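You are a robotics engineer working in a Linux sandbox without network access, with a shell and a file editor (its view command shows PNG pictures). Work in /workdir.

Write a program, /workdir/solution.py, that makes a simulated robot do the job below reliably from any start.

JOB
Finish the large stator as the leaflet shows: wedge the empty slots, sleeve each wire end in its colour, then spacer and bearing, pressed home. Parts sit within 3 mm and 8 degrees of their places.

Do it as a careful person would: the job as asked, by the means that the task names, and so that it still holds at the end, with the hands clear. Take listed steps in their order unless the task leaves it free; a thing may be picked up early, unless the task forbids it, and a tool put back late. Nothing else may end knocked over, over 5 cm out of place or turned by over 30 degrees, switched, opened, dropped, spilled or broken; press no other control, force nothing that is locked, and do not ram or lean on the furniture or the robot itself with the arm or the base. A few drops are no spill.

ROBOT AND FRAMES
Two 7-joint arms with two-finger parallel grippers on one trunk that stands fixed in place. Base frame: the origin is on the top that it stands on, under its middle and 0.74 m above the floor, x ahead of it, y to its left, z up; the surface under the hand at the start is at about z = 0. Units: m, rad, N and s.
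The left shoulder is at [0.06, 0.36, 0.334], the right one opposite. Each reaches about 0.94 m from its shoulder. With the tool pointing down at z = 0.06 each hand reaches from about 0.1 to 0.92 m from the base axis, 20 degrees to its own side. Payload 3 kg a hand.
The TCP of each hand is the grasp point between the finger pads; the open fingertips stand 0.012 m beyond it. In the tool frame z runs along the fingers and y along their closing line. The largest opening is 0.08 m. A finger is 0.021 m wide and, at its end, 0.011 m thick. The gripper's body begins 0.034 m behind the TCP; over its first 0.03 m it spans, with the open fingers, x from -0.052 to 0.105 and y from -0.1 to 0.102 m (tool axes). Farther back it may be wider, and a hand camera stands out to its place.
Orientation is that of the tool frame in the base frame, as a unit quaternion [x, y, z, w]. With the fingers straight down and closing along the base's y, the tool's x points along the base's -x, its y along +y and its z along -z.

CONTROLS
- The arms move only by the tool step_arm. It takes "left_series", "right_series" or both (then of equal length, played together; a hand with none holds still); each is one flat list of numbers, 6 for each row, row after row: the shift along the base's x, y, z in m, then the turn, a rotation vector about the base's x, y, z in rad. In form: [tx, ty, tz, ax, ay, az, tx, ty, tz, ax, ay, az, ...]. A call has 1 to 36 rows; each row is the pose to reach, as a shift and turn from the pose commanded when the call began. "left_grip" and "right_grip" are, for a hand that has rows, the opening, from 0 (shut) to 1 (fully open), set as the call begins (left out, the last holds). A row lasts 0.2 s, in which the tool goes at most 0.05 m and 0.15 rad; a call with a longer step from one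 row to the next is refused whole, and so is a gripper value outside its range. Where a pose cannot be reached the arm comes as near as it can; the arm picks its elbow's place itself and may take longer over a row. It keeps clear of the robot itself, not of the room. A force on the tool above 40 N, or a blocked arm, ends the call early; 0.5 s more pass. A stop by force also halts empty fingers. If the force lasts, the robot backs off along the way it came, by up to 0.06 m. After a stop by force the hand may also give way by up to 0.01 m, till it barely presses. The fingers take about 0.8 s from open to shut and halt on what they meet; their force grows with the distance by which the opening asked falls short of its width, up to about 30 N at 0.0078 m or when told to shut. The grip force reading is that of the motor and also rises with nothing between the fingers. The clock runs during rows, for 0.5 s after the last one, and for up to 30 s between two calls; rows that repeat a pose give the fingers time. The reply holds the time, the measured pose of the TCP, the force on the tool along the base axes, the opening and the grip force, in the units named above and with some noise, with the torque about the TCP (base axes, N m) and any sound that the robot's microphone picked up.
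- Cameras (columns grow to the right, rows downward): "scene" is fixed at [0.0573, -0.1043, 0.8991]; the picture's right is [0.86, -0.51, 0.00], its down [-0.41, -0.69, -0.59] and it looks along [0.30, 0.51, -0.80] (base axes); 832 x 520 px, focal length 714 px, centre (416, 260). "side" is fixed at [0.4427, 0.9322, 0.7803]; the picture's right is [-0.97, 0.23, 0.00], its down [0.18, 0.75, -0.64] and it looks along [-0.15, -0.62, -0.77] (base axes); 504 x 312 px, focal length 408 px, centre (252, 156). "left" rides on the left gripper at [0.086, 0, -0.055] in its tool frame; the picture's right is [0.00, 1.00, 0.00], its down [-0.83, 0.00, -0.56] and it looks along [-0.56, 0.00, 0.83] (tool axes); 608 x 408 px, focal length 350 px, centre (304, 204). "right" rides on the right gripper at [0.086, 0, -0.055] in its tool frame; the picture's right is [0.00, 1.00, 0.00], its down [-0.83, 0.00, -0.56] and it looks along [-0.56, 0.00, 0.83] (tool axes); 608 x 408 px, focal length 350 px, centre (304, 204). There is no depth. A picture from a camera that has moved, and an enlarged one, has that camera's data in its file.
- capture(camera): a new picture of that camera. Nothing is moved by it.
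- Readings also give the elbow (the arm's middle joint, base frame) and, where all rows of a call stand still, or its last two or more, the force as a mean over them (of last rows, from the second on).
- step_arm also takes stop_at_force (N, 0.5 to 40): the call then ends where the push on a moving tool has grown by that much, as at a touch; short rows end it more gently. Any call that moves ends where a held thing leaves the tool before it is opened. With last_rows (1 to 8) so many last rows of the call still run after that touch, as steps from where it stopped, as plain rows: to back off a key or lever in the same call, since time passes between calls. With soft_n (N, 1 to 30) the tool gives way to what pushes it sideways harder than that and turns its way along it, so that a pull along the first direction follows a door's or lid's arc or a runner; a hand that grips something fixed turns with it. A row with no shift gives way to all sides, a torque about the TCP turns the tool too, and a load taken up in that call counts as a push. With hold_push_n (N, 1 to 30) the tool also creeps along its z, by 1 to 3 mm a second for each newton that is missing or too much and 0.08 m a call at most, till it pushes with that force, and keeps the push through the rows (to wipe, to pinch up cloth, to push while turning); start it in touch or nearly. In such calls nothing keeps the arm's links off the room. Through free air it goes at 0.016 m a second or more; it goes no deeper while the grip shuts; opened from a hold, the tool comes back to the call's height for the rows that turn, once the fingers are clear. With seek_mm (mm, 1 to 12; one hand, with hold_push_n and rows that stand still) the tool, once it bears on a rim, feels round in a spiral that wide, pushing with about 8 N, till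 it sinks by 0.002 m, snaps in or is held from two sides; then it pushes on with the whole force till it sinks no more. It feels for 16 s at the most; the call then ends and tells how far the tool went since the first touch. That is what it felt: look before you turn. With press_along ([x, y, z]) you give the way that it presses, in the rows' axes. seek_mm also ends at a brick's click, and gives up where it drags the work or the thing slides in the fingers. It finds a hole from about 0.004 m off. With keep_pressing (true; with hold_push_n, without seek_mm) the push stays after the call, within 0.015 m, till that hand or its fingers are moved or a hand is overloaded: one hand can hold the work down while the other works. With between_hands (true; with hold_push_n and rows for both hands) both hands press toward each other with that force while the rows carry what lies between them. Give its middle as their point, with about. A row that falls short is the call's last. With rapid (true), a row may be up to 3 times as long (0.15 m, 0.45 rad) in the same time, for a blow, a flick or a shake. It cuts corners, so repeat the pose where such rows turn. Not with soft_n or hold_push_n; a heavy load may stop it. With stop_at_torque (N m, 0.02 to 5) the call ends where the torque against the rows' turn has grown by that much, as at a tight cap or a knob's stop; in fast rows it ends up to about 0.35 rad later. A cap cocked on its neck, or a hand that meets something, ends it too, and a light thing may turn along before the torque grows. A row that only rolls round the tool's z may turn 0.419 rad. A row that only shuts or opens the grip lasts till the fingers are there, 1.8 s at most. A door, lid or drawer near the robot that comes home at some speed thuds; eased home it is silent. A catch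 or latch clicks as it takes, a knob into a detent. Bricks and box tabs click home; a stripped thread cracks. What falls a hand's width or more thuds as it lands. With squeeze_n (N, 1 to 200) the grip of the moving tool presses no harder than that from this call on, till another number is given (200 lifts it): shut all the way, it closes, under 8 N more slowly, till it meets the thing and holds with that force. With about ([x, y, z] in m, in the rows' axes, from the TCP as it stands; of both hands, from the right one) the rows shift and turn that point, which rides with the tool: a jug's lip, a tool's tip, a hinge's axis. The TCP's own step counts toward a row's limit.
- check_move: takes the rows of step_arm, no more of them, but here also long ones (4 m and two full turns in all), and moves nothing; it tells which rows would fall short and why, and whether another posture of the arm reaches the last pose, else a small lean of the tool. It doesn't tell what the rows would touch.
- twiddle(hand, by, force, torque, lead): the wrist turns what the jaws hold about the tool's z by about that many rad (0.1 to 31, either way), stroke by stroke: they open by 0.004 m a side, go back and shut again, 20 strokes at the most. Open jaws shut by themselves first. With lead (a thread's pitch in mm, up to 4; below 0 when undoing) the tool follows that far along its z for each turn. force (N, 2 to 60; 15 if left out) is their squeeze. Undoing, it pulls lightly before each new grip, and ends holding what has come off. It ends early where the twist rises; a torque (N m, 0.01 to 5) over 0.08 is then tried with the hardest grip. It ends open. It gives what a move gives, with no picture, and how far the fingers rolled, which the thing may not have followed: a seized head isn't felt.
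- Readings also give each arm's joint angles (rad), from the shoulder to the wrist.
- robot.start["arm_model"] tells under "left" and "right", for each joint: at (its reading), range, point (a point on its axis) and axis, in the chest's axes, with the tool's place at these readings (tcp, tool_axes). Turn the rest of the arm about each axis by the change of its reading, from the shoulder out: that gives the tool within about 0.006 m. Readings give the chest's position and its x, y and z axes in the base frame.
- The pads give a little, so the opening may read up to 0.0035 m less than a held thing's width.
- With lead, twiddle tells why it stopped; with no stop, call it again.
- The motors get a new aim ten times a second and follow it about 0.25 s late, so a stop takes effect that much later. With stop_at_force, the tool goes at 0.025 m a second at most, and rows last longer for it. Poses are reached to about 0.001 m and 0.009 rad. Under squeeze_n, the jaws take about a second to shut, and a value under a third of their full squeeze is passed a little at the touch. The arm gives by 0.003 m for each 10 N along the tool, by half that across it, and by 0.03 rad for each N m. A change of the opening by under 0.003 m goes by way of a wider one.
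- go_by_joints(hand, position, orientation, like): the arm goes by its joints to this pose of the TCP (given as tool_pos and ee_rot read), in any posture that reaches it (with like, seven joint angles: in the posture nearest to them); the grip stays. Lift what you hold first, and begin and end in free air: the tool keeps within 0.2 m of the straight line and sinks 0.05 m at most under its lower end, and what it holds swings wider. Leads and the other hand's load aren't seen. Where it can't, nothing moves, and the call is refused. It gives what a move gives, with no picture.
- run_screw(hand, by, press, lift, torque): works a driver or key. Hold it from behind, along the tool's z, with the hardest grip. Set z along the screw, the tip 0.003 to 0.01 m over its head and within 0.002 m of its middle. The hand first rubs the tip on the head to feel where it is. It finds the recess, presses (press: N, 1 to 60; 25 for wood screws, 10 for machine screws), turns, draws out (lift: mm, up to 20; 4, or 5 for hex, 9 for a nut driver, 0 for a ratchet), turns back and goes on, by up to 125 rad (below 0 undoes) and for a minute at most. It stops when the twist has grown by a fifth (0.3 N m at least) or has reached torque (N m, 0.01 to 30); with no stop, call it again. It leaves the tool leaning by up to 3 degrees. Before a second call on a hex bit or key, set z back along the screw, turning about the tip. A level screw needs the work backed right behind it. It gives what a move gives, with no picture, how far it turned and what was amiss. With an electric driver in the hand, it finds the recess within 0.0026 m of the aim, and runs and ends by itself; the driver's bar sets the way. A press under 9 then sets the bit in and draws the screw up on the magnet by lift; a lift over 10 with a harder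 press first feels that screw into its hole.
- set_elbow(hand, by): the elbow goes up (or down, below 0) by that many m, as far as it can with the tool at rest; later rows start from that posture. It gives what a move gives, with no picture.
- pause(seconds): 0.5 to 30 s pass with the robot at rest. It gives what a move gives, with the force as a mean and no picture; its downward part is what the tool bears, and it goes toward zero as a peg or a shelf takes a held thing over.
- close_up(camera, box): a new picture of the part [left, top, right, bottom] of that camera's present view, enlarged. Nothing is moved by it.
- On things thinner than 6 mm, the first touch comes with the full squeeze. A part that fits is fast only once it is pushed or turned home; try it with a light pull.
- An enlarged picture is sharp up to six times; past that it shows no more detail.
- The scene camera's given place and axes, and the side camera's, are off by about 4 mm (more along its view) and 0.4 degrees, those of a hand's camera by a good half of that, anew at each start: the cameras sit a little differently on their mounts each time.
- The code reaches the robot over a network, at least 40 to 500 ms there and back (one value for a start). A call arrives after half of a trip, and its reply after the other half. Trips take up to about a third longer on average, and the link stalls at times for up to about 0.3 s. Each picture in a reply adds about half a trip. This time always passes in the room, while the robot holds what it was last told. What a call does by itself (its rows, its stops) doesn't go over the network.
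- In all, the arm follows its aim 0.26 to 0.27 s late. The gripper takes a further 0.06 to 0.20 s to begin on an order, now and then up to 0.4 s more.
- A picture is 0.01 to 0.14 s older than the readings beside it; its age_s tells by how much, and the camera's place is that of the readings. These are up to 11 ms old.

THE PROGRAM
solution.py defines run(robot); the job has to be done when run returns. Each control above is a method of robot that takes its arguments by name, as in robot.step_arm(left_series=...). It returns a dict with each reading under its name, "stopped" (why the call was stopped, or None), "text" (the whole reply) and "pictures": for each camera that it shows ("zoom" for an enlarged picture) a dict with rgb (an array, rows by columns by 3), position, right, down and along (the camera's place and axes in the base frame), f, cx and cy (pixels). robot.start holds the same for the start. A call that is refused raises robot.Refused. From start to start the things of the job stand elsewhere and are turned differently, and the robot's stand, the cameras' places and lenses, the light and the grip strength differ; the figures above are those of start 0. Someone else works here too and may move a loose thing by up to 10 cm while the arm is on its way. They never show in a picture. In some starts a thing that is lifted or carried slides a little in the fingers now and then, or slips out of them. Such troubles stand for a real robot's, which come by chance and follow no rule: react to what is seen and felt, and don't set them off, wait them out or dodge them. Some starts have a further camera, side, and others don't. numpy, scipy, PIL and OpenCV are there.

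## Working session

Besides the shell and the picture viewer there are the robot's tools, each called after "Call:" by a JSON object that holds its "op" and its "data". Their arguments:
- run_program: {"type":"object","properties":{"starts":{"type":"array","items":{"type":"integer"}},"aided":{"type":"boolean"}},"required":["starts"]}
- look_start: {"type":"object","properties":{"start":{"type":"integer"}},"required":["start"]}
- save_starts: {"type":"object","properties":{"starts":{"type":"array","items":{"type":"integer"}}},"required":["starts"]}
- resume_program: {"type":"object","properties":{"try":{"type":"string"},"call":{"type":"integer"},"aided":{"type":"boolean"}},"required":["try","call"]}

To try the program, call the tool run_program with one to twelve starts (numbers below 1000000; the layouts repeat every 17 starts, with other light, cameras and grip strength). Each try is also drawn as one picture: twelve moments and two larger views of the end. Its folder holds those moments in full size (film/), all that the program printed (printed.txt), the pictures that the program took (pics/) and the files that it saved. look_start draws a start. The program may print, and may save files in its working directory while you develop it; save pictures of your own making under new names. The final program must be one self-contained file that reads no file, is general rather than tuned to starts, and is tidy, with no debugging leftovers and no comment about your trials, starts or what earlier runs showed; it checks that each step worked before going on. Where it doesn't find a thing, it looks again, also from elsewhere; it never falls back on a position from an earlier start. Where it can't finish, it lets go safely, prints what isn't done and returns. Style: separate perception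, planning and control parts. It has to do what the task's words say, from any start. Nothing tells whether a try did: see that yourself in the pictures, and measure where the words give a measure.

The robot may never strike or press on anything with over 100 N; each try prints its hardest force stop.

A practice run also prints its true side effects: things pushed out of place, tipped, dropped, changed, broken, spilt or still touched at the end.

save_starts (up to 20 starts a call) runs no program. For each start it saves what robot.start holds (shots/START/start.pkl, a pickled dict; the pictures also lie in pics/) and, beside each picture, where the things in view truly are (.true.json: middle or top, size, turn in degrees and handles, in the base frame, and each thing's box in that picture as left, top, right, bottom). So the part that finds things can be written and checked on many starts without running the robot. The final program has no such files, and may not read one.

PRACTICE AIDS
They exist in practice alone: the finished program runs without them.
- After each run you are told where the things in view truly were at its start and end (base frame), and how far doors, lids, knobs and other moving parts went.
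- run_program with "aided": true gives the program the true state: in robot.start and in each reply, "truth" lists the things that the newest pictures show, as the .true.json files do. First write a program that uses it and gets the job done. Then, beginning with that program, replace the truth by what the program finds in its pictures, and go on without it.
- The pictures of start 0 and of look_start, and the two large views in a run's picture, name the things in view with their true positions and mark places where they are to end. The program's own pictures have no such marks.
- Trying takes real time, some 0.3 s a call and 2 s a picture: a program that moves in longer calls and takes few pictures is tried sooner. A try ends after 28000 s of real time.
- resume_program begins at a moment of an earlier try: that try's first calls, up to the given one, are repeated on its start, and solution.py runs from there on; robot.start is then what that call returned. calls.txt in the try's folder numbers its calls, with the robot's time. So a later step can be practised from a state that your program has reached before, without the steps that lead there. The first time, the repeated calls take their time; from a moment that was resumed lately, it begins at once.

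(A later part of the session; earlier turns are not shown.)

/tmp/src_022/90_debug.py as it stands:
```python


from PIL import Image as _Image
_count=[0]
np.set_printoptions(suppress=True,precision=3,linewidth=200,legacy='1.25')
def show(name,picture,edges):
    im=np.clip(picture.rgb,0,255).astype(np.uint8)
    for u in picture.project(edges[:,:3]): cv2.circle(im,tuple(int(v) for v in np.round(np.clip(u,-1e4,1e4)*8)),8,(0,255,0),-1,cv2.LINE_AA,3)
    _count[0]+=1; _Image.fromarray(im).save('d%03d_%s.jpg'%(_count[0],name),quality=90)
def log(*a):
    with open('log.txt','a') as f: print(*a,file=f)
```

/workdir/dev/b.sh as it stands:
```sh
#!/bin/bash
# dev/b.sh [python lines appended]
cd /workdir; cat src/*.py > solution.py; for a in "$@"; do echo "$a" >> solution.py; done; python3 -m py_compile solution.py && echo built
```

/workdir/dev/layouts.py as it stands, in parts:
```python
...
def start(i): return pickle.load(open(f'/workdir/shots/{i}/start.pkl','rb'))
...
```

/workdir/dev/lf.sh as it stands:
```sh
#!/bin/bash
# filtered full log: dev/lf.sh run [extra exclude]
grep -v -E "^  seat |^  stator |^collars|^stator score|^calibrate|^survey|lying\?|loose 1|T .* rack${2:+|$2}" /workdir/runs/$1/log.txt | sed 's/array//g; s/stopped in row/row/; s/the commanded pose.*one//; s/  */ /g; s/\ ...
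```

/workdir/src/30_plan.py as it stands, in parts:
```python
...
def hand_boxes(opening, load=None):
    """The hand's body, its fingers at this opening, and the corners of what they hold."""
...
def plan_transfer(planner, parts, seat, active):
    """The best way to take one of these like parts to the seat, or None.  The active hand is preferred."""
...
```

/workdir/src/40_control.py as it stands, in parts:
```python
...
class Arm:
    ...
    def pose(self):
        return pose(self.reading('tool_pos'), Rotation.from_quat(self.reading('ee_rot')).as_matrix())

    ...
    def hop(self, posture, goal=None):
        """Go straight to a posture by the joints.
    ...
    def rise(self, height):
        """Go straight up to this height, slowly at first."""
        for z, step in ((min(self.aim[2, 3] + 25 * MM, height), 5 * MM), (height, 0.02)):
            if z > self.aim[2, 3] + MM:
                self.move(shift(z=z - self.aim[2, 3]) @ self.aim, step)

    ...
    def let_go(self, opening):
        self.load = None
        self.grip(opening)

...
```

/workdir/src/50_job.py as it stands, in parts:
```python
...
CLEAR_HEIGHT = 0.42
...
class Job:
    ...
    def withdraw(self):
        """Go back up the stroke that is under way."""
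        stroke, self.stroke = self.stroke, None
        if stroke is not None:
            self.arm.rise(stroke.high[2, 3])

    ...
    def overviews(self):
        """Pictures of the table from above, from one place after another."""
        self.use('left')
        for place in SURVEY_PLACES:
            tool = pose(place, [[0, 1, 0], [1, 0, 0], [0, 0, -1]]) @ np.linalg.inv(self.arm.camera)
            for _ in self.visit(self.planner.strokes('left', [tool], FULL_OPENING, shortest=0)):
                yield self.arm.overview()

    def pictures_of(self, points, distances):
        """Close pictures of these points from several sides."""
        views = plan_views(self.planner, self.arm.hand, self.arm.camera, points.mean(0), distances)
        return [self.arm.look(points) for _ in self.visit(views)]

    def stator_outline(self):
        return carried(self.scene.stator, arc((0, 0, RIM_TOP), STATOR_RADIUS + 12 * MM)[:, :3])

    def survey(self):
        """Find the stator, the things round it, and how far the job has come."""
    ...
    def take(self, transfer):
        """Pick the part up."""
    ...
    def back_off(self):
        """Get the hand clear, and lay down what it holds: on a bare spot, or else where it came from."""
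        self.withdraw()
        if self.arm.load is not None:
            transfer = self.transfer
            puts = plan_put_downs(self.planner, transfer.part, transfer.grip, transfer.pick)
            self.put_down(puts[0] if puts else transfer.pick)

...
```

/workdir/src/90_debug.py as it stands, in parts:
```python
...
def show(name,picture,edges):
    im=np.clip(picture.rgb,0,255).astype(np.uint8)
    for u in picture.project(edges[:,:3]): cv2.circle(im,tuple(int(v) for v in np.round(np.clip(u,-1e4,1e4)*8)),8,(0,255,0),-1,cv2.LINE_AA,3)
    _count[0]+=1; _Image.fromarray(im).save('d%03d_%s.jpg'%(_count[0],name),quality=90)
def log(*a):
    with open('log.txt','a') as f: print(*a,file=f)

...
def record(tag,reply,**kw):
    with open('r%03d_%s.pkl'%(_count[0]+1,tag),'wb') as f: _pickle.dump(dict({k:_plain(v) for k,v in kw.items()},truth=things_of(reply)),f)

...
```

Call:
{"op": "run_program", "data": {"starts": [45,46,47,48,49,50,51,52,53,54,55,58]}}

```text
start 45: the program ran to its end; ended at 601 s after 320 calls; force stops 0; side effects: none; picture: runs/039_start45/film.png
truly, at the start (base frame, m): yellow sleeve middle [0.227, -0.148, 0.03], turned -60.0 degrees; black sleeve middle [0.206, -0.113, 0.03], turned -60.0 degrees; slot wedge middle [0.283, 0.373, 0.02], turned -78.0 degrees; slot wedge middle [0.3, 0.295, 0.02], turned -78.0 degrees; slot wedge middle [0.309, 0.256, 0.02], turned -78.0 degrees; brass spacer middle [0.371, 0.291, 0.006], turned 90.0 degrees; shielded bearing middle [0.294, -0.034, 0.005], turned 100.0 degrees; stator leaflet middle [0.578, 0.045, 0.133], turned -86.0 degrees; folded blue shorts middle [0.28, 0.633, 0.024], turned -89.0 degrees; large stator middle [0.31, 0.12, 0.061], turned -90.0 degrees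; folded grey shorts middle [0.274, 0.625, 0.008], turned -91.0 degrees; wedge rack middle [0.296, 0.315, 0.008], turned -78.0 degrees
truly, at the end (base frame, m): red sleeve middle [0.285, 0.145, 0.094], turned -45.0 degrees; yellow sleeve middle [0.285, 0.095, 0.094], turned -45.0 degrees; blue sleeve middle [0.335, 0.094, 0.094], turned -75.0 degrees; black sleeve middle [0.335, 0.145, 0.094], turned -55.0 degrees; slot wedge middle [0.31, 0.065, 0.059], turned 90.0 degrees; slot wedge middle [0.31, 0.176, 0.059], turned 91.0 degrees; slot wedge middle [0.366, 0.12, 0.059], turned 0.0 degrees; slot wedge middle [0.255, 0.12, 0.059], turned 180.0 degrees; brass spacer middle [0.31, 0.12, 0.083], turned 70.0 degrees; shielded bearing middle [0.31, 0.12, 0.094], turned 110.0 degrees
The stator is finished.

start 46: the program ran to its end; ended at 647 s after 327 calls; force stops 0; side effects: none; picture: runs/039_start46/film.png
truly, at the start (base frame, m): red sleeve middle [0.299, 0.273, 0.03], turned -75.0 degrees; yellow sleeve middle [0.32, 0.196, 0.03], turned -75.0 degrees; blue sleeve middle [0.289, 0.311, 0.03], turned -75.0 degrees; black sleeve middle [0.31, 0.234, 0.03], turned -75.0 degrees; slot wedge middle [0.175, 0.663, 0.02], turned -66.0 degrees; slot wedge middle [0.192, 0.627, 0.02], turned -66.0 degrees; slot wedge middle [0.208, 0.59, 0.02], turned -66.0 degrees; slot wedge middle [0.225, 0.554, 0.02], turned -66.0 degrees; brass spacer middle [0.455, 0.516, 0.006], turned -2.0 degrees; shielded bearing middle [0.223, 0.456, 0.005], turned 8.0 degrees; upper motor cover middle [0.415, 0.045, 0.021], turned -70.0 degrees; cover screw middle [0.505, -0.135, 0.041], turned -90.0 degrees; ceiling fan motor leaflet middle [0.637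, -0.18, 0.133], turned -90.0 degrees; cover screw middle [0.505, -0.165, 0.041], turned -90.0 degrees; yellow screwdriver middle [0.505, -0.232, 0.083], turned -90.0 degrees; wedge rack middle [0.2, 0.609, 0.008], turned -66.0 degrees
truly, at the end (base frame, m): red sleeve middle [0.334, 0.494, 0.094], turned -54.0 degrees; yellow sleeve middle [0.335, 0.444, 0.094], turned -26.0 degrees; blue sleeve middle [0.386, 0.444, 0.094], turned -45.0 degrees; black sleeve middle [0.385, 0.495, 0.094], turned -25.0 degrees; slot wedge middle [0.305, 0.47, 0.059], turned -178.0 degrees; slot wedge middle [0.416, 0.47, 0.059], turned -180.0 degrees; slot wedge middle [0.359, 0.525, 0.059], turned -90.0 degrees; slot wedge middle [0.361, 0.415, 0.059], turned 90.0 degrees; brass spacer middle [0.36, 0.469, 0.083], turned 6.0 degrees; shielded bearing middle [0.36, 0.47, 0.094], turned 18.0 degrees; yellow screwdriver middle [0.505, -0.232, 0.083], turned -90.0 degrees; wound stator middle [0.45, -0.39, 0.061], turned -90.0 degrees; folded blue shorts middle [0.33, 0.983, 0.024], turned -89.0 degrees
The stator is finished.

start 47: the program ran to its end; ended at 599 s after 319 calls; force stops 0; side effects: none; picture: runs/039_start47/film.png
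truly, at the start (base frame, m): red sleeve middle [0.326, -0.038, 0.03], turned -123.0 degrees; yellow sleeve middle [0.283, -0.106, 0.03], turned -123.0 degrees; blue sleeve middle [0.348, -0.005, 0.03], turned -123.0 degrees; black sleeve middle [0.305, -0.072, 0.03], turned -123.0 degrees; slot wedge middle [0.346, 0.387, 0.02], turned -117.0 degrees; slot wedge middle [0.328, 0.352, 0.02], turned -117.0 degrees; slot wedge middle [0.31, 0.316, 0.02], turned -117.0 degrees; slot wedge middle [0.292, 0.28, 0.02], turned -117.0 degrees; brass spacer middle [0.406, 0.345, 0.006], turned -153.0 degrees; shielded bearing middle [0.475, -0.103, 0.005], turned 177.0 degrees; stator leaflet middle [0.556, 0.184, 0.133], turned -94.0 degrees; large stator middle [0.31, 0.12, 0.061], turned -90.0 degrees; folded blue shorts middle [0.28, 0.633, 0.024], turned -89.0 degrees; folded grey shorts middle [0.274, 0.625, 0.008], turned -91.0 degrees; wedge rack middle [0.319, 0.334, 0.008], turned -117.0 degrees; sleeve rack middle [0.315, -0.055, 0.014], turned -123.0 degrees
truly, at the end (base frame, m): red sleeve middle [0.285, 0.145, 0.094], turned -105.0 degrees; yellow sleeve middle [0.284, 0.094, 0.094], turned -105.0 degrees; blue sleeve middle [0.336, 0.094, 0.094], turned -105.0 degrees; black sleeve middle [0.335, 0.145, 0.094], turned -114.0 degrees; slot wedge middle [0.365, 0.12, 0.059], turned -180.0 degrees; slot wedge middle [0.255, 0.12, 0.059], turned -180.0 degrees; slot wedge middle [0.31, 0.065, 0.059], turned -90.0 degrees; slot wedge middle [0.31, 0.175, 0.059], turned -90.0 degrees; brass spacer middle [0.31, 0.12, 0.083], turned -163.0 degrees; shielded bearing middle [0.31, 0.12, 0.094], turned -114.0 degrees; yellow screwdriver middle [0.455, -0.582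, 0.083], turned -90.0 degrees
The stator is finished.

start 48: the program ran to its end; ended at 615 s after 303 calls; force stops 0; side effects: none; picture: runs/039_start48/film.png
truly, at the start (base frame, m): red sleeve middle [0.313, 0.205, 0.03], turned -72.0 degrees; yellow sleeve middle [0.338, 0.129, 0.03], turned -72.0 degrees; blue sleeve middle [0.301, 0.243, 0.03], turned -72.0 degrees; black sleeve middle [0.325, 0.167, 0.03], turned -72.0 degrees; slot wedge middle [0.373, 0.613, 0.02], turned -94.0 degrees; slot wedge middle [0.37, 0.573, 0.02], turned -94.0 degrees; slot wedge middle [0.368, 0.533, 0.02], turned -94.0 degrees; slot wedge middle [0.365, 0.493, 0.02], turned -94.0 degrees; brass spacer middle [0.216, 0.558, 0.006], turned 85.0 degrees; shielded bearing middle [0.199, 0.058, 0.005], turned 64.0 degrees; wedge rack middle [0.369, 0.553, 0.008], turned -94.0 degrees; large stator middle [0.36, 0.37, 0.061], turned -90.0 degrees; upper motor cover middle [0.415, -0.055, 0.021], turned -70.0 degrees; stator leaflet middle [0.553, 0.339, 0.133], turned -85.0 degrees; cover screw middle [0.505, -0.235, 0.041], turned -90.0 degrees; large red bearing middle [0.265, -0.04, 0.006], turned -90.0 degrees
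truly, at the end (base frame, m): red sleeve middle [0.334, 0.395, 0.094], turned -45.0 degrees; yellow sleeve middle [0.335, 0.345, 0.094], turned -35.0 degrees; blue sleeve middle [0.385, 0.344, 0.094], turned -45.0 degrees; black sleeve middle [0.385, 0.396, 0.094], turned -25.0 degrees; slot wedge middle [0.304, 0.37, 0.059], turned -178.0 degrees; slot wedge middle [0.361, 0.315, 0.059], turned -90.0 degrees; slot wedge middle [0.36, 0.426, 0.059], turned -89.0 degrees; slot wedge middle [0.415, 0.37, 0.059], turned 1.0 degrees; brass spacer middle [0.36, 0.37, 0.083], turned 35.0 degrees; shielded bearing middle [0.36, 0.37, 0.094], turned 125.0 degrees; yellow screwdriver middle [0.505, -0.332, 0.083], turned -90.0 degrees; folded blue shorts middle [0.33, 0.883, 0.024], turned -89.0 degrees; folded grey shorts middle [0.324, 0.875, 0.008], turned -91.0 degrees; cover screw middle [0.505, -0.295, 0.041], turned -90.0 degrees
The stator is finished.

start 49: the program ran to its end; ended at 776 s after 382 calls; force stops 0; side effects: none; picture: runs/039_start49/film.png
truly, at the start (base frame, m): red sleeve middle [0.205, 0.033, 0.03], turned -114.0 degrees; yellow sleeve middle [0.172, -0.039, 0.03], turned -114.0 degrees; blue sleeve middle [0.222, 0.07, 0.03], turned -114.0 degrees; black sleeve middle [0.189, -0.003, 0.03], turned -114.0 degrees; slot wedge middle [0.313, 0.385, 0.02], turned -117.0 degrees; slot wedge middle [0.294, 0.349, 0.02], turned -117.0 degrees; slot wedge middle [0.276, 0.314, 0.02], turned -117.0 degrees; slot wedge middle [0.258, 0.278, 0.02], turned -117.0 degrees; brass spacer middle [0.384, 0.294, 0.006], turned -140.0 degrees; shielded bearing middle [0.296, 0.042, 0.005], turned -40.0 degrees; stator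 leaflet middle [0.566, 0.158, 0.133], turned -81.0 degrees; wedge rack middle [0.285, 0.332, 0.008], turned -117.0 degrees; large stator middle [0.36, 0.17, 0.061], turned -90.0 degrees; folded blue shorts middle [0.33, 0.683, 0.024], turned -89.0 degrees; folded grey shorts middle [0.324, 0.674, 0.008], turned -91.0 degrees
truly, at the end (base frame, m): red sleeve middle [0.335, 0.195, 0.094], turned -125.0 degrees; yellow sleeve middle [0.335, 0.144, 0.094], turned -125.0 degrees; blue sleeve middle [0.386, 0.145, 0.094], turned -125.0 degrees; black sleeve middle [0.386, 0.195, 0.094], turned -126.0 degrees; slot wedge middle [0.415, 0.17, 0.059], turned -178.0 degrees; slot wedge middle [0.36, 0.115, 0.059], turned -90.0 degrees; slot wedge middle [0.304, 0.169, 0.059], turned -179.0 degrees; slot wedge middle [0.36, 0.225, 0.059], turned -89.0 degrees; brass spacer middle [0.36, 0.17, 0.083], turned 168.0 degrees; shielded bearing middle [0.36, 0.17, 0.094], turned -64.0 degrees; yellow screwdriver middle [0.505, -0.532, 0.083], turned -90.0 degrees; cover screw middle [0.505, -0.435, 0.041], turned -90.0 degrees; folded blue shorts middle [0.33, 0.683, 0.024], turned -89.0 degrees
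brass spacer: the fingers met something
The stator is finished.

start 50: the program ran to its end; ended at 1130 s after 485 calls; force stops 0; side effects: none; picture: runs/039_start50/film.png
truly, at the start (base frame, m): red sleeve middle [0.259, -0.067, 0.03], turned -56.0 degrees; yellow sleeve middle [0.304, -0.134, 0.03], turned -56.0 degrees; blue sleeve middle [0.237, -0.034, 0.03], turned -56.0 degrees; black sleeve middle [0.281, -0.101, 0.03], turned -56.0 degrees; slot wedge middle [0.204, 0.275, 0.02], turned -98.0 degrees; slot wedge middle [0.199, 0.235, 0.02], turned -98.0 degrees; slot wedge middle [0.194, 0.196, 0.02], turned -98.0 degrees; slot wedge middle [0.188, 0.156, 0.02], turned -98.0 degrees; brass spacer middle [0.326, 0.283, 0.006], turned -143.0 degrees; shielded bearing middle [0.206, 0.077, 0.005], turned -38.0 degrees; stator leaflet middle [0.497, 0.101, 0.133], turned -90.0 degrees; folded blue shorts middle [0.28, 0.633, 0.024], turned -89.0 degrees; folded grey shorts middle [0.274, 0.624, 0.008], turned -91.0 degrees; large stator middle [0.31, 0.12, 0.061], turned -90.0 degrees; wedge rack middle [0.196, 0.216, 0.008], turned -98.0 degrees
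truly, at the end (base frame, m): red sleeve middle [0.285, 0.146, 0.094], turned -66.0 degrees; yellow sleeve middle [0.285, 0.095, 0.094], turned -5.0 degrees; blue sleeve middle [0.336, 0.095, 0.094], turned -36.0 degrees; black sleeve middle [0.336, 0.146, 0.094], turned 5.0 degrees; slot wedge middle [0.31, 0.176, 0.059], turned -90.0 degrees; slot wedge middle [0.255, 0.119, 0.059], turned 179.0 degrees; slot wedge middle [0.392, 0.153, 0.002], turned 170.0 degrees; slot wedge middle [0.366, 0.12, 0.059], turned -179.0 degrees; brass spacer middle [0.311, 0.12, 0.083], turned 51.0 degrees; shielded bearing middle [0.311, 0.12, 0.094], turned 3.0 degrees
wedge at 0 degrees: the part slipped out of the fingers
wedge at 270 degrees: neither hand can bring the part there
wedge at 270 degrees: neither hand can bring the part there
wedge at 270 degrees: neither hand can bring the part there
Not done: wedge at 270 degrees

start 51: the program ran to its end; ended at 629 s after 328 calls; force stops 0; side effects: none; picture: runs/039_start51/film.png
truly, at the start (base frame, m): red sleeve middle [0.407, 0.211, 0.03], turned -78.0 degrees; yellow sleeve middle [0.424, 0.133, 0.03], turned -78.0 degrees; blue sleeve middle [0.398, 0.25, 0.03], turned -78.0 degrees; black sleeve middle [0.415, 0.172, 0.03], turned -78.0 degrees; slot wedge middle [0.413, 0.619, 0.02], turned -110.0 degrees; slot wedge middle [0.4, 0.581, 0.02], turned -110.0 degrees; slot wedge middle [0.386, 0.543, 0.02], turned -110.0 degrees; slot wedge middle [0.372, 0.506, 0.02], turned -110.0 degrees; brass spacer middle [0.215, 0.593, 0.006], turned 100.0 degrees; shielded bearing middle [0.463, 0.315, 0.005], turned -26.0 degrees; upper motor cover middle [0.415, -0.055, 0.021], turned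 -70.0 degrees; large stator middle [0.36, 0.37, 0.061], turned -90.0 degrees; wedge rack middle [0.393, 0.562, 0.008], turned -110.0 degrees; sleeve rack middle [0.411, 0.191, 0.014], turned -78.0 degrees; cover screw middle [0.505, -0.235, 0.041], turned -90.0 degrees; large red bearing middle [0.265, -0.04, 0.006], turned -90.0 degrees
truly, at the end (base frame, m): red sleeve middle [0.334, 0.395, 0.094], turned -45.0 degrees; yellow sleeve middle [0.334, 0.345, 0.094], turned -46.0 degrees; blue sleeve middle [0.385, 0.345, 0.094], turned -56.0 degrees; black sleeve middle [0.385, 0.396, 0.094], turned -46.0 degrees; slot wedge middle [0.36, 0.426, 0.059], turned -90.0 degrees; slot wedge middle [0.416, 0.37, 0.059], turned 180.0 degrees; slot wedge middle [0.36, 0.315, 0.059], turned -90.0 degrees; slot wedge middle [0.304, 0.37, 0.059], turned 180.0 degrees; brass spacer middle [0.36, 0.37, 0.083], turned 40.0 degrees; shielded bearing middle [0.36, 0.37, 0.094], turned -17.0 degrees; yellow screwdriver middle [0.505, -0.332, 0.083], turned -90.0 degrees; folded blue shorts middle [0.33, 0.883, 0.024], turned -89.0 degrees; folded grey shorts middle [0.324, 0.875, 0.008], turned -91.0 degrees; cover screw middle [0.505, -0.295, 0.041], turned -90.0 degrees
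steel bearing: the part is not where it was seen
The stator is finished.

start 52: the program ran to its end; ended at 710 s after 328 calls; force stops 0; side effects: none; picture: runs/039_start52/film.png
truly, at the start (base frame, m): red sleeve middle [0.431, 0.293, 0.03], turned -106.0 degrees; yellow sleeve middle [0.408, 0.216, 0.03], turned -106.0 degrees; blue sleeve middle [0.442, 0.331, 0.03], turned -106.0 degrees; black sleeve middle [0.419, 0.254, 0.03], turned -106.0 degrees; slot wedge middle [0.154, 0.647, 0.02], turned -56.0 degrees; slot wedge middle [0.176, 0.613, 0.02], turned -56.0 degrees; slot wedge middle [0.198, 0.58, 0.02], turned -56.0 degrees; slot wedge middle [0.221, 0.547, 0.02], turned -56.0 degrees; brass spacer middle [0.419, 0.579, 0.006], turned -38.0 degrees; shielded bearing middle [0.267, 0.333, 0.005], turned 28.0 degrees; cover screw middle [0.505, -0.135, 0.041], turned -90.0 degrees; yellow screwdriver middle [0.505, -0.232, 0.083], turned -90.0 degrees; ceiling fan motor leaflet middle [0.637, -0.18, 0.133], turned -90.0 degrees; upper motor cover middle [0.415, 0.045, 0.021], turned -70.0 degrees; cover screw middle [0.505, -0.165, 0.041], turned -90.0 degrees; cover screw middle [0.505, -0.195, 0.041], turned -90.0 degrees
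truly, at the end (base frame, m): red sleeve middle [0.334, 0.495, 0.094], turned -126.0 degrees; yellow sleeve middle [0.334, 0.444, 0.094], turned -55.0 degrees; blue sleeve middle [0.385, 0.445, 0.094], turned -96.0 degrees; black sleeve middle [0.386, 0.496, 0.094], turned -54.0 degrees; slot wedge middle [0.36, 0.526, 0.059], turned -90.0 degrees; slot wedge middle [0.304, 0.47, 0.059], turned -180.0 degrees; slot wedge middle [0.415, 0.47, 0.059], turned 1.0 degrees; slot wedge middle [0.361, 0.415, 0.059], turned 90.0 degrees; brass spacer middle [0.36, 0.47, 0.083], turned -68.0 degrees; shielded bearing middle [0.36, 0.47, 0.094], turned 79.0 degrees; yellow screwdriver middle [0.505, -0.232, 0.083], turned -90.0 degrees; wound stator middle [0.45, -0.39, 0.061], turned -90.0 degrees; folded blue shorts middle [0.33, 0.983, 0.024], turned -89.0 degrees
The stator is finished.

start 53: the program ran to its end; ended at 633 s after 315 calls; force stops 0; side effects: none; picture: runs/039_start53/film.png
truly, at the start (base frame, m): red sleeve middle [0.386, 0.192, 0.03], turned -102.0 degrees; yellow sleeve middle [0.37, 0.113, 0.03], turned -102.0 degrees; blue sleeve middle [0.394, 0.231, 0.03], turned -102.0 degrees; black sleeve middle [0.378, 0.152, 0.03], turned -102.0 degrees; slot wedge middle [0.286, 0.617, 0.02], turned -80.0 degrees; slot wedge middle [0.293, 0.577, 0.02], turned -80.0 degrees; slot wedge middle [0.3, 0.538, 0.02], turned -80.0 degrees; slot wedge middle [0.307, 0.499, 0.02], turned -80.0 degrees; brass spacer middle [0.449, 0.543, 0.006], turned -64.0 degrees; shielded bearing middle [0.297, 0.165, 0.005], turned -20.0 degrees; upper motor cover middle [0.415, -0.055, 0.021], turned -70.0 degrees; sleeve rack middle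 [0.382, 0.172, 0.014], turned -102.0 degrees; cover screw middle [0.505, -0.235, 0.041], turned -90.0 degrees; large red bearing middle [0.265, -0.04, 0.006], turned -90.0 degrees; large stator middle [0.36, 0.37, 0.061], turned -90.0 degrees; stator leaflet middle [0.611, 0.42, 0.133], turned -86.0 degrees
truly, at the end (base frame, m): red sleeve middle [0.334, 0.396, 0.094], turned -156.0 degrees; yellow sleeve middle [0.334, 0.345, 0.094], turned -65.0 degrees; blue sleeve middle [0.385, 0.345, 0.094], turned -84.0 degrees; black sleeve middle [0.385, 0.395, 0.094], turned -65.0 degrees; slot wedge middle [0.305, 0.37, 0.059], turned -179.0 degrees; slot wedge middle [0.416, 0.369, 0.059], turned -177.0 degrees; slot wedge middle [0.36, 0.314, 0.059], turned -90.0 degrees; slot wedge middle [0.36, 0.425, 0.059], turned -88.0 degrees; brass spacer middle [0.36, 0.37, 0.083], turned 96.0 degrees; shielded bearing middle [0.36, 0.37, 0.094], turned 20.0 degrees; yellow screwdriver middle [0.505, -0.332, 0.083], turned -90.0 degrees; folded blue shorts middle [0.33, 0.883, 0.024], turned -89.0 degrees; folded grey shorts middle [0.324, 0.874, 0.008], turned -91.0 degrees; cover screw middle [0.505, -0.295, 0.041], turned -90.0 degrees
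The stator is finished.

start 54: the program ran to its end; ended at 710 s after 321 calls; force stops 0; side effects: none; picture: runs/039_start54/film.png
truly, at the start (base frame, m): red sleeve middle [0.155, 0.009, 0.03], turned -55.0 degrees; yellow sleeve middle [0.2, -0.056, 0.03], turned -55.0 degrees; blue sleeve middle [0.132, 0.042, 0.03], turned -55.0 degrees; black sleeve middle [0.178, -0.024, 0.03], turned -55.0 degrees; slot wedge middle [0.187, 0.283, 0.02], turned -86.0 degrees; slot wedge middle [0.19, 0.243, 0.02], turned -86.0 degrees; slot wedge middle [0.193, 0.203, 0.02], turned -86.0 degrees; slot wedge middle [0.196, 0.163, 0.02], turned -86.0 degrees; brass spacer middle [0.396, 0.227, 0.006], turned -20.0 degrees; shielded bearing middle [0.344, -0.072, 0.005], turned -5.0 degrees; stator leaflet middle [0.579, 0.084, 0.133], turned -88.0 degrees; large stator middle [0.31, 0.12, 0.061], turned -90.0 degrees; folded blue shorts middle [0.28, 0.633, 0.024], turned -89.0 degrees; folded grey shorts middle [0.274, 0.624, 0.008], turned -91.0 degrees
truly, at the end (base frame, m): red sleeve middle [0.285, 0.145, 0.094], turned -105.0 degrees; yellow sleeve middle [0.285, 0.094, 0.094], turned -85.0 degrees; blue sleeve middle [0.335, 0.094, 0.094], turned -117.0 degrees; black sleeve middle [0.336, 0.145, 0.094], turned -55.0 degrees; slot wedge middle [0.31, 0.065, 0.059], turned -90.0 degrees; slot wedge middle [0.31, 0.176, 0.059], turned 93.0 degrees; slot wedge middle [0.366, 0.12, 0.059], turned 180.0 degrees; slot wedge middle [0.254, 0.12, 0.059], turned 0.0 degrees; brass spacer middle [0.31, 0.12, 0.083], turned -30.0 degrees; shielded bearing middle [0.31, 0.12, 0.094], turned 15.0 degrees; cover screw middle [0.455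, -0.485, 0.041], turned -90.0 degrees
The stator is finished.

start 55: the program ran to its end; ended at 664 s after 322 calls; force stops 0; side effects: none; picture: runs/039_start55/film.png
truly, at the start (base frame, m): red sleeve middle [0.232, 0.312, 0.03], turned -100.0 degrees; yellow sleeve middle [0.218, 0.233, 0.03], turned -100.0 degrees; blue sleeve middle [0.239, 0.351, 0.03], turned -100.0 degrees; black sleeve middle [0.225, 0.273, 0.03], turned -100.0 degrees; slot wedge middle [0.208, 0.633, 0.02], turned -60.0 degrees; slot wedge middle [0.228, 0.599, 0.02], turned -60.0 degrees; slot wedge middle [0.248, 0.564, 0.02], turned -60.0 degrees; slot wedge middle [0.268, 0.529, 0.02], turned -60.0 degrees; brass spacer middle [0.459, 0.452, 0.006], turned -109.0 degrees; shielded bearing middle [0.446, 0.261, 0.005], turned 62.0 degrees; stator leaflet middle [0.634, 0.37, 0.133], turned -90.0 degrees; upper motor cover middle [0.415, -0.055, 0.021], turned -70.0 degrees; wedge rack middle [0.238, 0.581, 0.008], turned -60.0 degrees; folded blue shorts middle [0.33, 0.883, 0.024], turned -89.0 degrees; large stator middle [0.36, 0.37, 0.061], turned -90.0 degrees; folded grey shorts middle [0.324, 0.874, 0.008], turned -91.0 degrees
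truly, at the end (base frame, m): red sleeve middle [0.335, 0.395, 0.094], turned -175.0 degrees; yellow sleeve middle [0.335, 0.344, 0.094], turned -174.0 degrees; blue sleeve middle [0.385, 0.344, 0.094], turned -139.0 degrees; black sleeve middle [0.385, 0.395, 0.094], turned -56.0 degrees; slot wedge middle [0.305, 0.37, 0.059], turned -178.0 degrees; slot wedge middle [0.416, 0.37, 0.059], turned -180.0 degrees; slot wedge middle [0.36, 0.315, 0.059], turned -90.0 degrees; slot wedge middle [0.36, 0.425, 0.059], turned -90.0 degrees; brass spacer middle [0.36, 0.37, 0.083], turned -111.0 degrees; shielded bearing middle [0.36, 0.37, 0.094], turned 71.0 degrees; yellow screwdriver middle [0.505, -0.332, 0.083], turned -90.0 degrees; folded blue shorts middle [0.33, 0.883, 0.024], turned -89.0 degrees; folded grey shorts middle [0.324, 0.874, 0.008], turned -91.0 degrees; cover screw middle [0.505, -0.295, 0.041], turned -90.0 degrees
The stator is finished.

start 58: the program ran to its end; ended at 732 s after 349 calls; force stops 0; side effects: none; picture: runs/039_start58/film.png
truly, at the start (base frame, m): red sleeve middle [0.141, 0.064, 0.03], turned -55.0 degrees; yellow sleeve middle [0.187, -0.001, 0.03], turned -55.0 degrees; blue sleeve middle [0.118, 0.097, 0.03], turned -55.0 degrees; black sleeve middle [0.164, 0.031, 0.03], turned -55.0 degrees; slot wedge middle [0.272, 0.431, 0.02], turned -82.0 degrees; slot wedge middle [0.277, 0.392, 0.02], turned -82.0 degrees; slot wedge middle [0.283, 0.352, 0.02], turned -82.0 degrees; slot wedge middle [0.288, 0.312, 0.02], turned -82.0 degrees; brass spacer middle [0.126, 0.256, 0.006], turned -32.0 degrees; shielded bearing middle [0.347, 0.344, 0.005], turned 73.0 degrees; stator leaflet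 middle [0.524, 0.142, 0.133], turned -88.0 degrees; folded blue shorts middle [0.28, 0.683, 0.024], turned -89.0 degrees; folded grey shorts middle [0.274, 0.674, 0.008], turned -91.0 degrees; wedge rack middle [0.28, 0.372, 0.008], turned -82.0 degrees; large stator middle [0.31, 0.17, 0.061], turned -90.0 degrees
truly, at the end (base frame, m): red sleeve middle [0.285, 0.195, 0.094], turned -106.0 degrees; yellow sleeve middle [0.285, 0.144, 0.094], turned -74.0 degrees; blue sleeve middle [0.335, 0.144, 0.094], turned -115.0 degrees; black sleeve middle [0.336, 0.195, 0.094], turned -115.0 degrees; slot wedge middle [0.31, 0.115, 0.059], turned -93.0 degrees; slot wedge middle [0.254, 0.17, 0.059], turned 180.0 degrees; slot wedge middle [0.366, 0.17, 0.059], turned -180.0 degrees; slot wedge middle [0.31, 0.225, 0.059], turned 90.0 degrees; brass spacer middle [0.31, 0.17, 0.083], turned 110.0 degrees; shielded bearing middle [0.31, 0.17, 0.094], turned 53.0 degrees; cover screw middle [0.455, -0.435, 0.041], turned -90.0 degrees; folded blue shorts middle [0.28, 0.683, 0.024], turned -89.0 degrees; ceiling fan motor leaflet middle [0.587, -0.48, 0.133], turned -90.0 degrees
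The stator is finished.
```

```bash
cd /workdir; W=170 dev/lf.sh 039_start50 "pose-aim|held0|other posture" | sed -n 1,60p; ls runs/039_start50/*.jpg | sed 's/.*\///' | tr '\n' ' '
```

```text
 wedge at 0 degrees right 5.36 tilt -12 -12 w 11 t 43.8
 part white 0.94 1.0 [-0.14 -0.16 0.] [-0.12 0.02 -0.06]
 pick err [-0.95 -0.85 -0.32] False [0.5 -0.4 0.]
 part white 0.91 1.0 [-0.09 -0.19 -0.2] [0.08 0.02 -0.08]
 width 0.0104 [0.8 -0.2 -0.1]
 HEARD heard: thud stopped (right hand): the held thing left the to t 139.6
 STOP stopped (right hand): the held thing left the tool; [0.36 0.138 0.196] [0.365 0.12 0.18]
SETBACK wedge at 0 degrees the part slipped out of the fingers t 139.6 tcp [0.36 0.138 0.196] w 0.0
RELOCATE wedge at 0 degrees right 6.14 tilt -5 -5 w 3 t 183.9
 part white 0.95 1.0 [1.09 -0.41 -0.] [-0.09 -0.42 0.15]
 pick err [0.38 -0.88 0.44] False [-0.8 0.9 1.1]
 part white 0.9 1.0 [-0.26 0.03 0.33] [-0.01 0.03 0.1]
 width 0.0017 [0.2 0.3 0.8]
 put err [0.54 -0.34 -2.26]
 wedge at 0 degrees right 1.23 tilt 0 0 w 11 t 264.8
 part white 0.96 1.0 [-0.55 0.01 0.] [0.02 0.18 0.02]
 pick err [-0.04 -0.46 -0.2] False [0. 0.2 0.1]
 part white 0.89 1.0 [-0.05 -0.05 -0.07] [-0.05 -0.06 0.03]
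 width 0.0102 [-0.2 0.2 -0.6]
 held wedge False (0.71, ([0.03, 0.05, 0.01]), ([-0., -0.3, -0.])) (0.71, ([0.03, 0.05, 0.01]), ([-0., -0.3, -0.]))
 entry [0. 0.] [0.8 -0.65 -3.4] False [0.2 0.2 0.4]
 down [-0.2 -0.35 -6.] False [-0.7 0.3 0.5]
 wedge at 180 degrees right 1.4 tilt -6 -6 w 3 t 308.1
 part white 0.91 1.0 [1.03 -0.22 0.] [-0.59 0.4 0.78]
 pick err [-0.27 -0.01 0.07] False [0.2 -0.6 0.3]
 part white 0.9 1.0 [0.03 -0.06 0.01] [-0.1 -0.22 -0.26]
 width 0.0016 [0.8 -0.3 0.]
 held wedge False (0.56, ([0.06, -0.06, 0.02]), ([-0.1, -0.7, 0.])) (0.55, ([0.19, -0.05, 0.35]), ([-0.1, -1.9, 0.]))
 entry [0. 0.] [0.15 1.18 -3.73] False [-0.1 -0.2 -0.8]
 down [-0.5 0.12 -6.93] False [-0.4 0.8 0.4]
 wedge at 90 degrees right 1.34 tilt -12 -12 w 3 t 349.9
 part white 0.92 1.0 [1.86 -0.51 0.] [-0.28 0.34 0.49]
 pick err [0.4 -0.04 -0.12] False [-0.9 0.2 0.]
 part white 0.88 1.0 [-0.07 0.02 -0.09] [0.07 -0.19 0.34]
 width 0.0018 [0.7 0.3 0.1]
 held wedge False (0.43, ([0., 0.08, 0.07]), ([0., 0.1, -0.])) (0.56, ([0.08, 0.02, -0.37]), ([-0., -1.7, 0.]))
 entry [0. 0.] [0.02 -0.1 -4.13] False [0. -0.1 0.1]
 down [0.02 -0.2 -6.23] False [-0.6 -0.2 0.3]
 guesses [(0.51, 'U', ([0.22, 0.075])), (0.49, 'L', ([0.239, 0.125])), (0.48, 'U', ([0.203, 0.092])), (0.47, 'L', ([0.386, 0.153]))]
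 loose 3 white [0.3] 0.67 [0.215 0.064 -0.007] axis [-0.05 0.1 0.99] y [-0.89 -0.46 0.] False
 loose 3 white [0.26, 0.23] 0.35 [0.243 0.129 0.018] axis [-0.12 -0.83 0.54] y [-0.99 0.05 -0.14] True
 guesses [(0.9, 'L', ([0.391, 0.154])), (0.55, 'U', ([0.243, 0.112])), (0.52, 'L', ([0.27, 0.171])), (0.46, 'L', ([0.415, 0.309]))]
 loose 3 white [0.86, 0.79] 1.0 [0.392 0.153 0.003] axis [0.05 0.99 0.11] y [-1. 0.06 -0.04] False
SETBACK wedge at 270 degrees neither hand can bring the part there t 486.4 tcp [0.387 0.15 0.18] w 0.0799
 guesses [(0.94, 'L', ([0.392, 0.154])), (0.5, 'L', ([0.239, 0.125])), (0.5, 'U', ([0.217, 0.074])), (0.48, 'L', ([0.323, 0.044]))]
 loose 3 white [0.92, 0.81] 1.0 [0.392 0.154 0.003] axis [0.08 0.99 0.08] y [-0.98 0.06 0.2] False
SETBACK wedge at 270 degrees neither hand can bring the part there t 597.5 tcp [0.388 0.151 0.18] w 0.0799
 guesses [(0.94, 'L', ([0.392, 0.153])), (0.51, 'U', ([0.204, 0.09])), (0.49, 'L', ([0.24, 0.125])), (0.49, 'U', ([0.218, 0.074]))]
 loose 3 white [0.92, 0.78] 1.0 [0.392 0.153 0.003] axis [0.08 0.99 0.1] y [-0.98 0.06 0.19] False
SETBACK wedge at 270 degrees neither hand can bring the part there t 705.6 tcp [0.388 0.15 0.18] w 0.0799
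 black sleeve left 0.47 tilt 0 0 w 7 t 779.5
 part black 0.71 1.0 [-0.98 -2.73 0.] [-0.87 -0.36 -0.]
 pick err [-0.18 -0.08 0.4] False [0.1 -0.3 0.7]
 part black 0.69 1.0 [-0.1 0.23 0.22] [-0.3 -0.13 0.]
 width 0.0059 [-0.7 0.9 -0.1]
 held sleeve False (0.36, ([-0., 0.01, 0.53]), ([0., -0.1, -0.])) (0.38, ([0.01, 0., 0.57]), ([-0., -0.2, -0.]))
 entry [0. 0.] [-0.32 0.45 -4.06] False [-0.6 0.3 0.6]
 held sleeve True (0.48, ([0., -0.02, 0.05]), ([0., -0., -0.])) (0.48, ([0., -0.02, 0.05]), ([-0., -0.1, 0.]))
 aside [-0.37 0.1 -10.01]
 down [0.62 -0.61 -36.41] False [0.2 0. 0.2]
d001_survey.jpg d002_calib.jpg d003_calib.jpg d004_calib.jpg d005_calib.jpg d006_calib.jpg d007_calib.jpg d008_calib.jpg d009_calib.jpg d010_part.jpg d011_part.jpg d012_setback.jpg d013_survey.jpg d014_calib.jpg d015_calib.jpg d016_calib.jpg d017_calib.jpg d018_part.jpg d019_part.jpg d020_part.jpg d021_part.jpg d022_stator.jpg d023_held.jpg d024_stator.jpg d025_part.jpg d026_part.jpg d027_stator.jpg d028_held.jpg d029_stator.jpg d030_part.jpg d031_part.jpg d032_stator.jpg d033_held.jpg d034_stator.jpg d035_search.jpg d036_loose.jpg d037_loose.jpg d038_loose.jpg d039_loose.jpg d040_search.jpg d041_loose.jpg d042_loose.jpg d043_setback.jpg d044_survey.jpg d045_calib.jpg d046_calib.jpg d047_calib.jpg d048_calib.jpg d049_search.jpg d050_loose.jpg d051_loose.jpg d052_setback.jpg d053_survey.jpg d054_calib.jpg d055_calib.jpg d056_calib.jpg d057_calib.jpg d058_search.jpg d059_loose.jpg d060_loose.jpg d061_setback.jpg d062_survey.jpg d063_calib.jpg d064_calib.jpg d065_calib.jpg d066_calib.jpg d067_part.jpg d068_part.jpg d069_stator.jpg d070_held.jpg d071_held.jpg d072_stator.jpg d073_part.jpg d074_part.jpg d075_stator.jpg d076_held.jpg d077_held.jpg d078_stator.jpg d079_part.jpg d080_part.jpg d081_stator.jpg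 d082_held.jpg d083_stator.jpg d084_held.jpg d085_held.jpg d086_stator.jpg d087_part.jpg d088_part.jpg d089_stator.jpg d090_held.jpg d091_held.jpg d092_stator.jpg d093_part.jpg d094_part.jpg d095_stator.jpg d096_held.jpg d097_stator.jpg d098_part.jpg d099_part.jpg d100_stator.jpg d101_held.jpg d102_stator.jpg d103_calib.jpg d104_calib.jpg d105_calib.jpg d106_calib.jpg 
```

View /workdir/runs/039_start50/film.png

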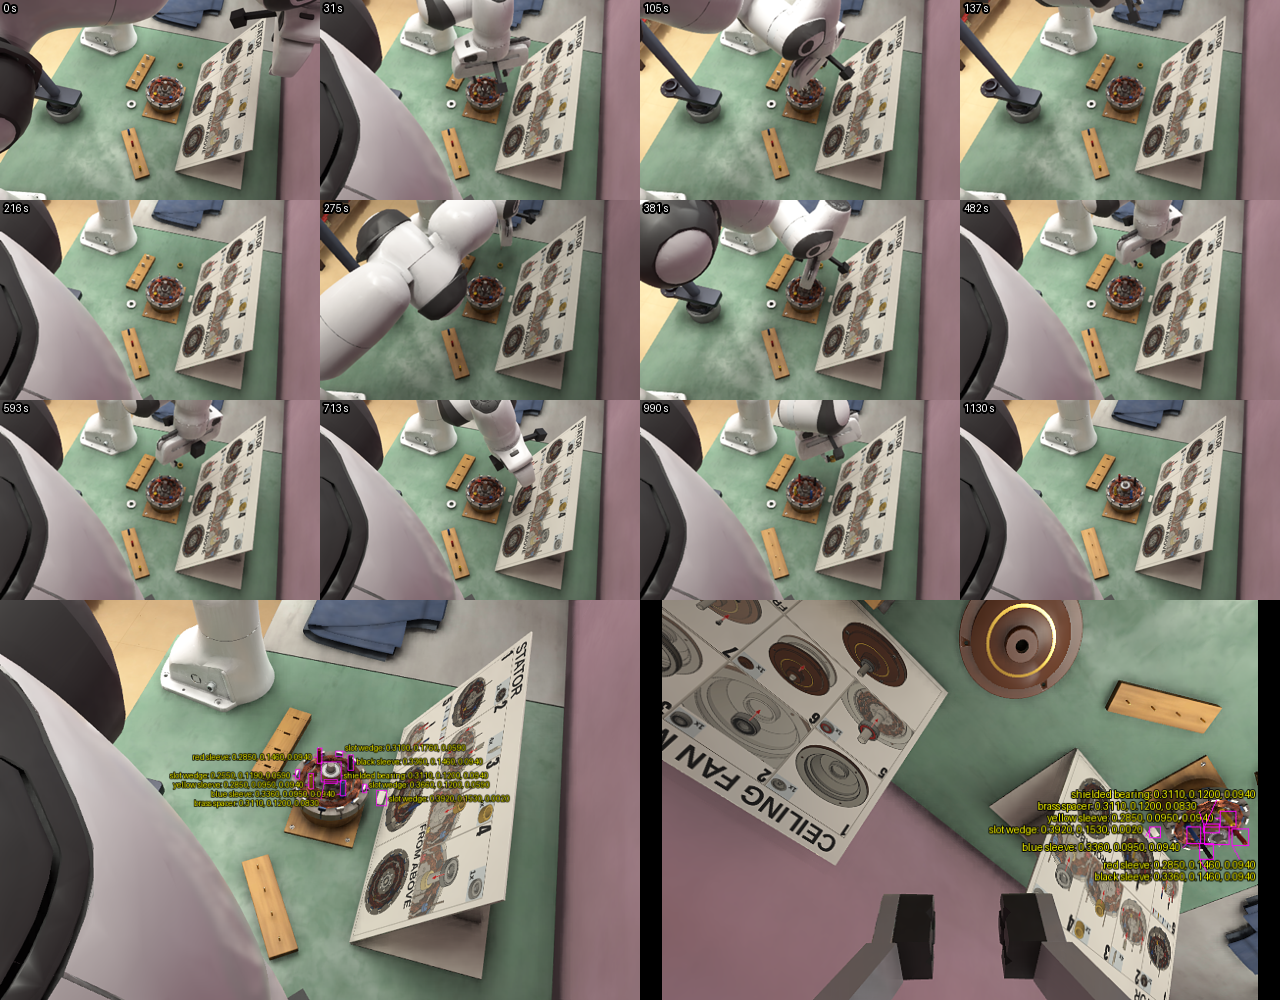

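```bash
cd /workdir; cat >> src/90_debug.py <<'E'
def drop_survey():
    global run
    def run(robot):
        job=Job(robot); rng=np.random.default_rng(int(robot.start['pictures']['scene']['rgb'].sum())%100000)
        for arm in job.arms.values(): arm.rise(CLEAR_HEIGHT)
        job.survey(); scene=job.scene
        for seat in scene.seats:
            try:
                parts=[p for p in scene.parts if p.colour==seat.colour]
                t=plan_transfer(job.planner,parts,seat,job.arm.hand) if parts else None
                if t is None: continue
                job.take(t); arm=job.arm
                route=job.planner.route(arm.hand,arm.posture,t.place.posture,hand_boxes(arm.width,arm.load))
                if route is None: job.back_off(); continue
                way=np.array([arm.posture]+route); L=np.r_[0,np.cumsum(np.abs(np.diff(way,axis=0)).max(1))]; f=rng.uniform(0,1.05); f=min(f,.999)*L[-1]
                k=np.searchsorted(L,f)-1
                for stop in route[:k]: arm.hop(stop)
                arm.hop(way[k]+(way[k+1]-way[k])*(f-L[k])/(L[k+1]-L[k]))
                log('DROP',seat.colour,round(f/L[-1],2),arm.pose[:3,3]); arm.let_go(.05)
            except (Setback,robot.Refused) as e:
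                log('SETBACK',e); job.arm.load=None; job.withdraw()
        for picture in job.overviews():
            record('fallen',job.arm.last,picture=picture,scene=scene); show('fallen',picture,np.zeros((0,6)))
        pictures=job.pictures_of(job.stator_outline(),(0.21,0.21))
        record('onstator',job.arm.last,pictures=pictures,scene=scene)
E
dev/b.sh "drop_survey()"
```

```text
built
```

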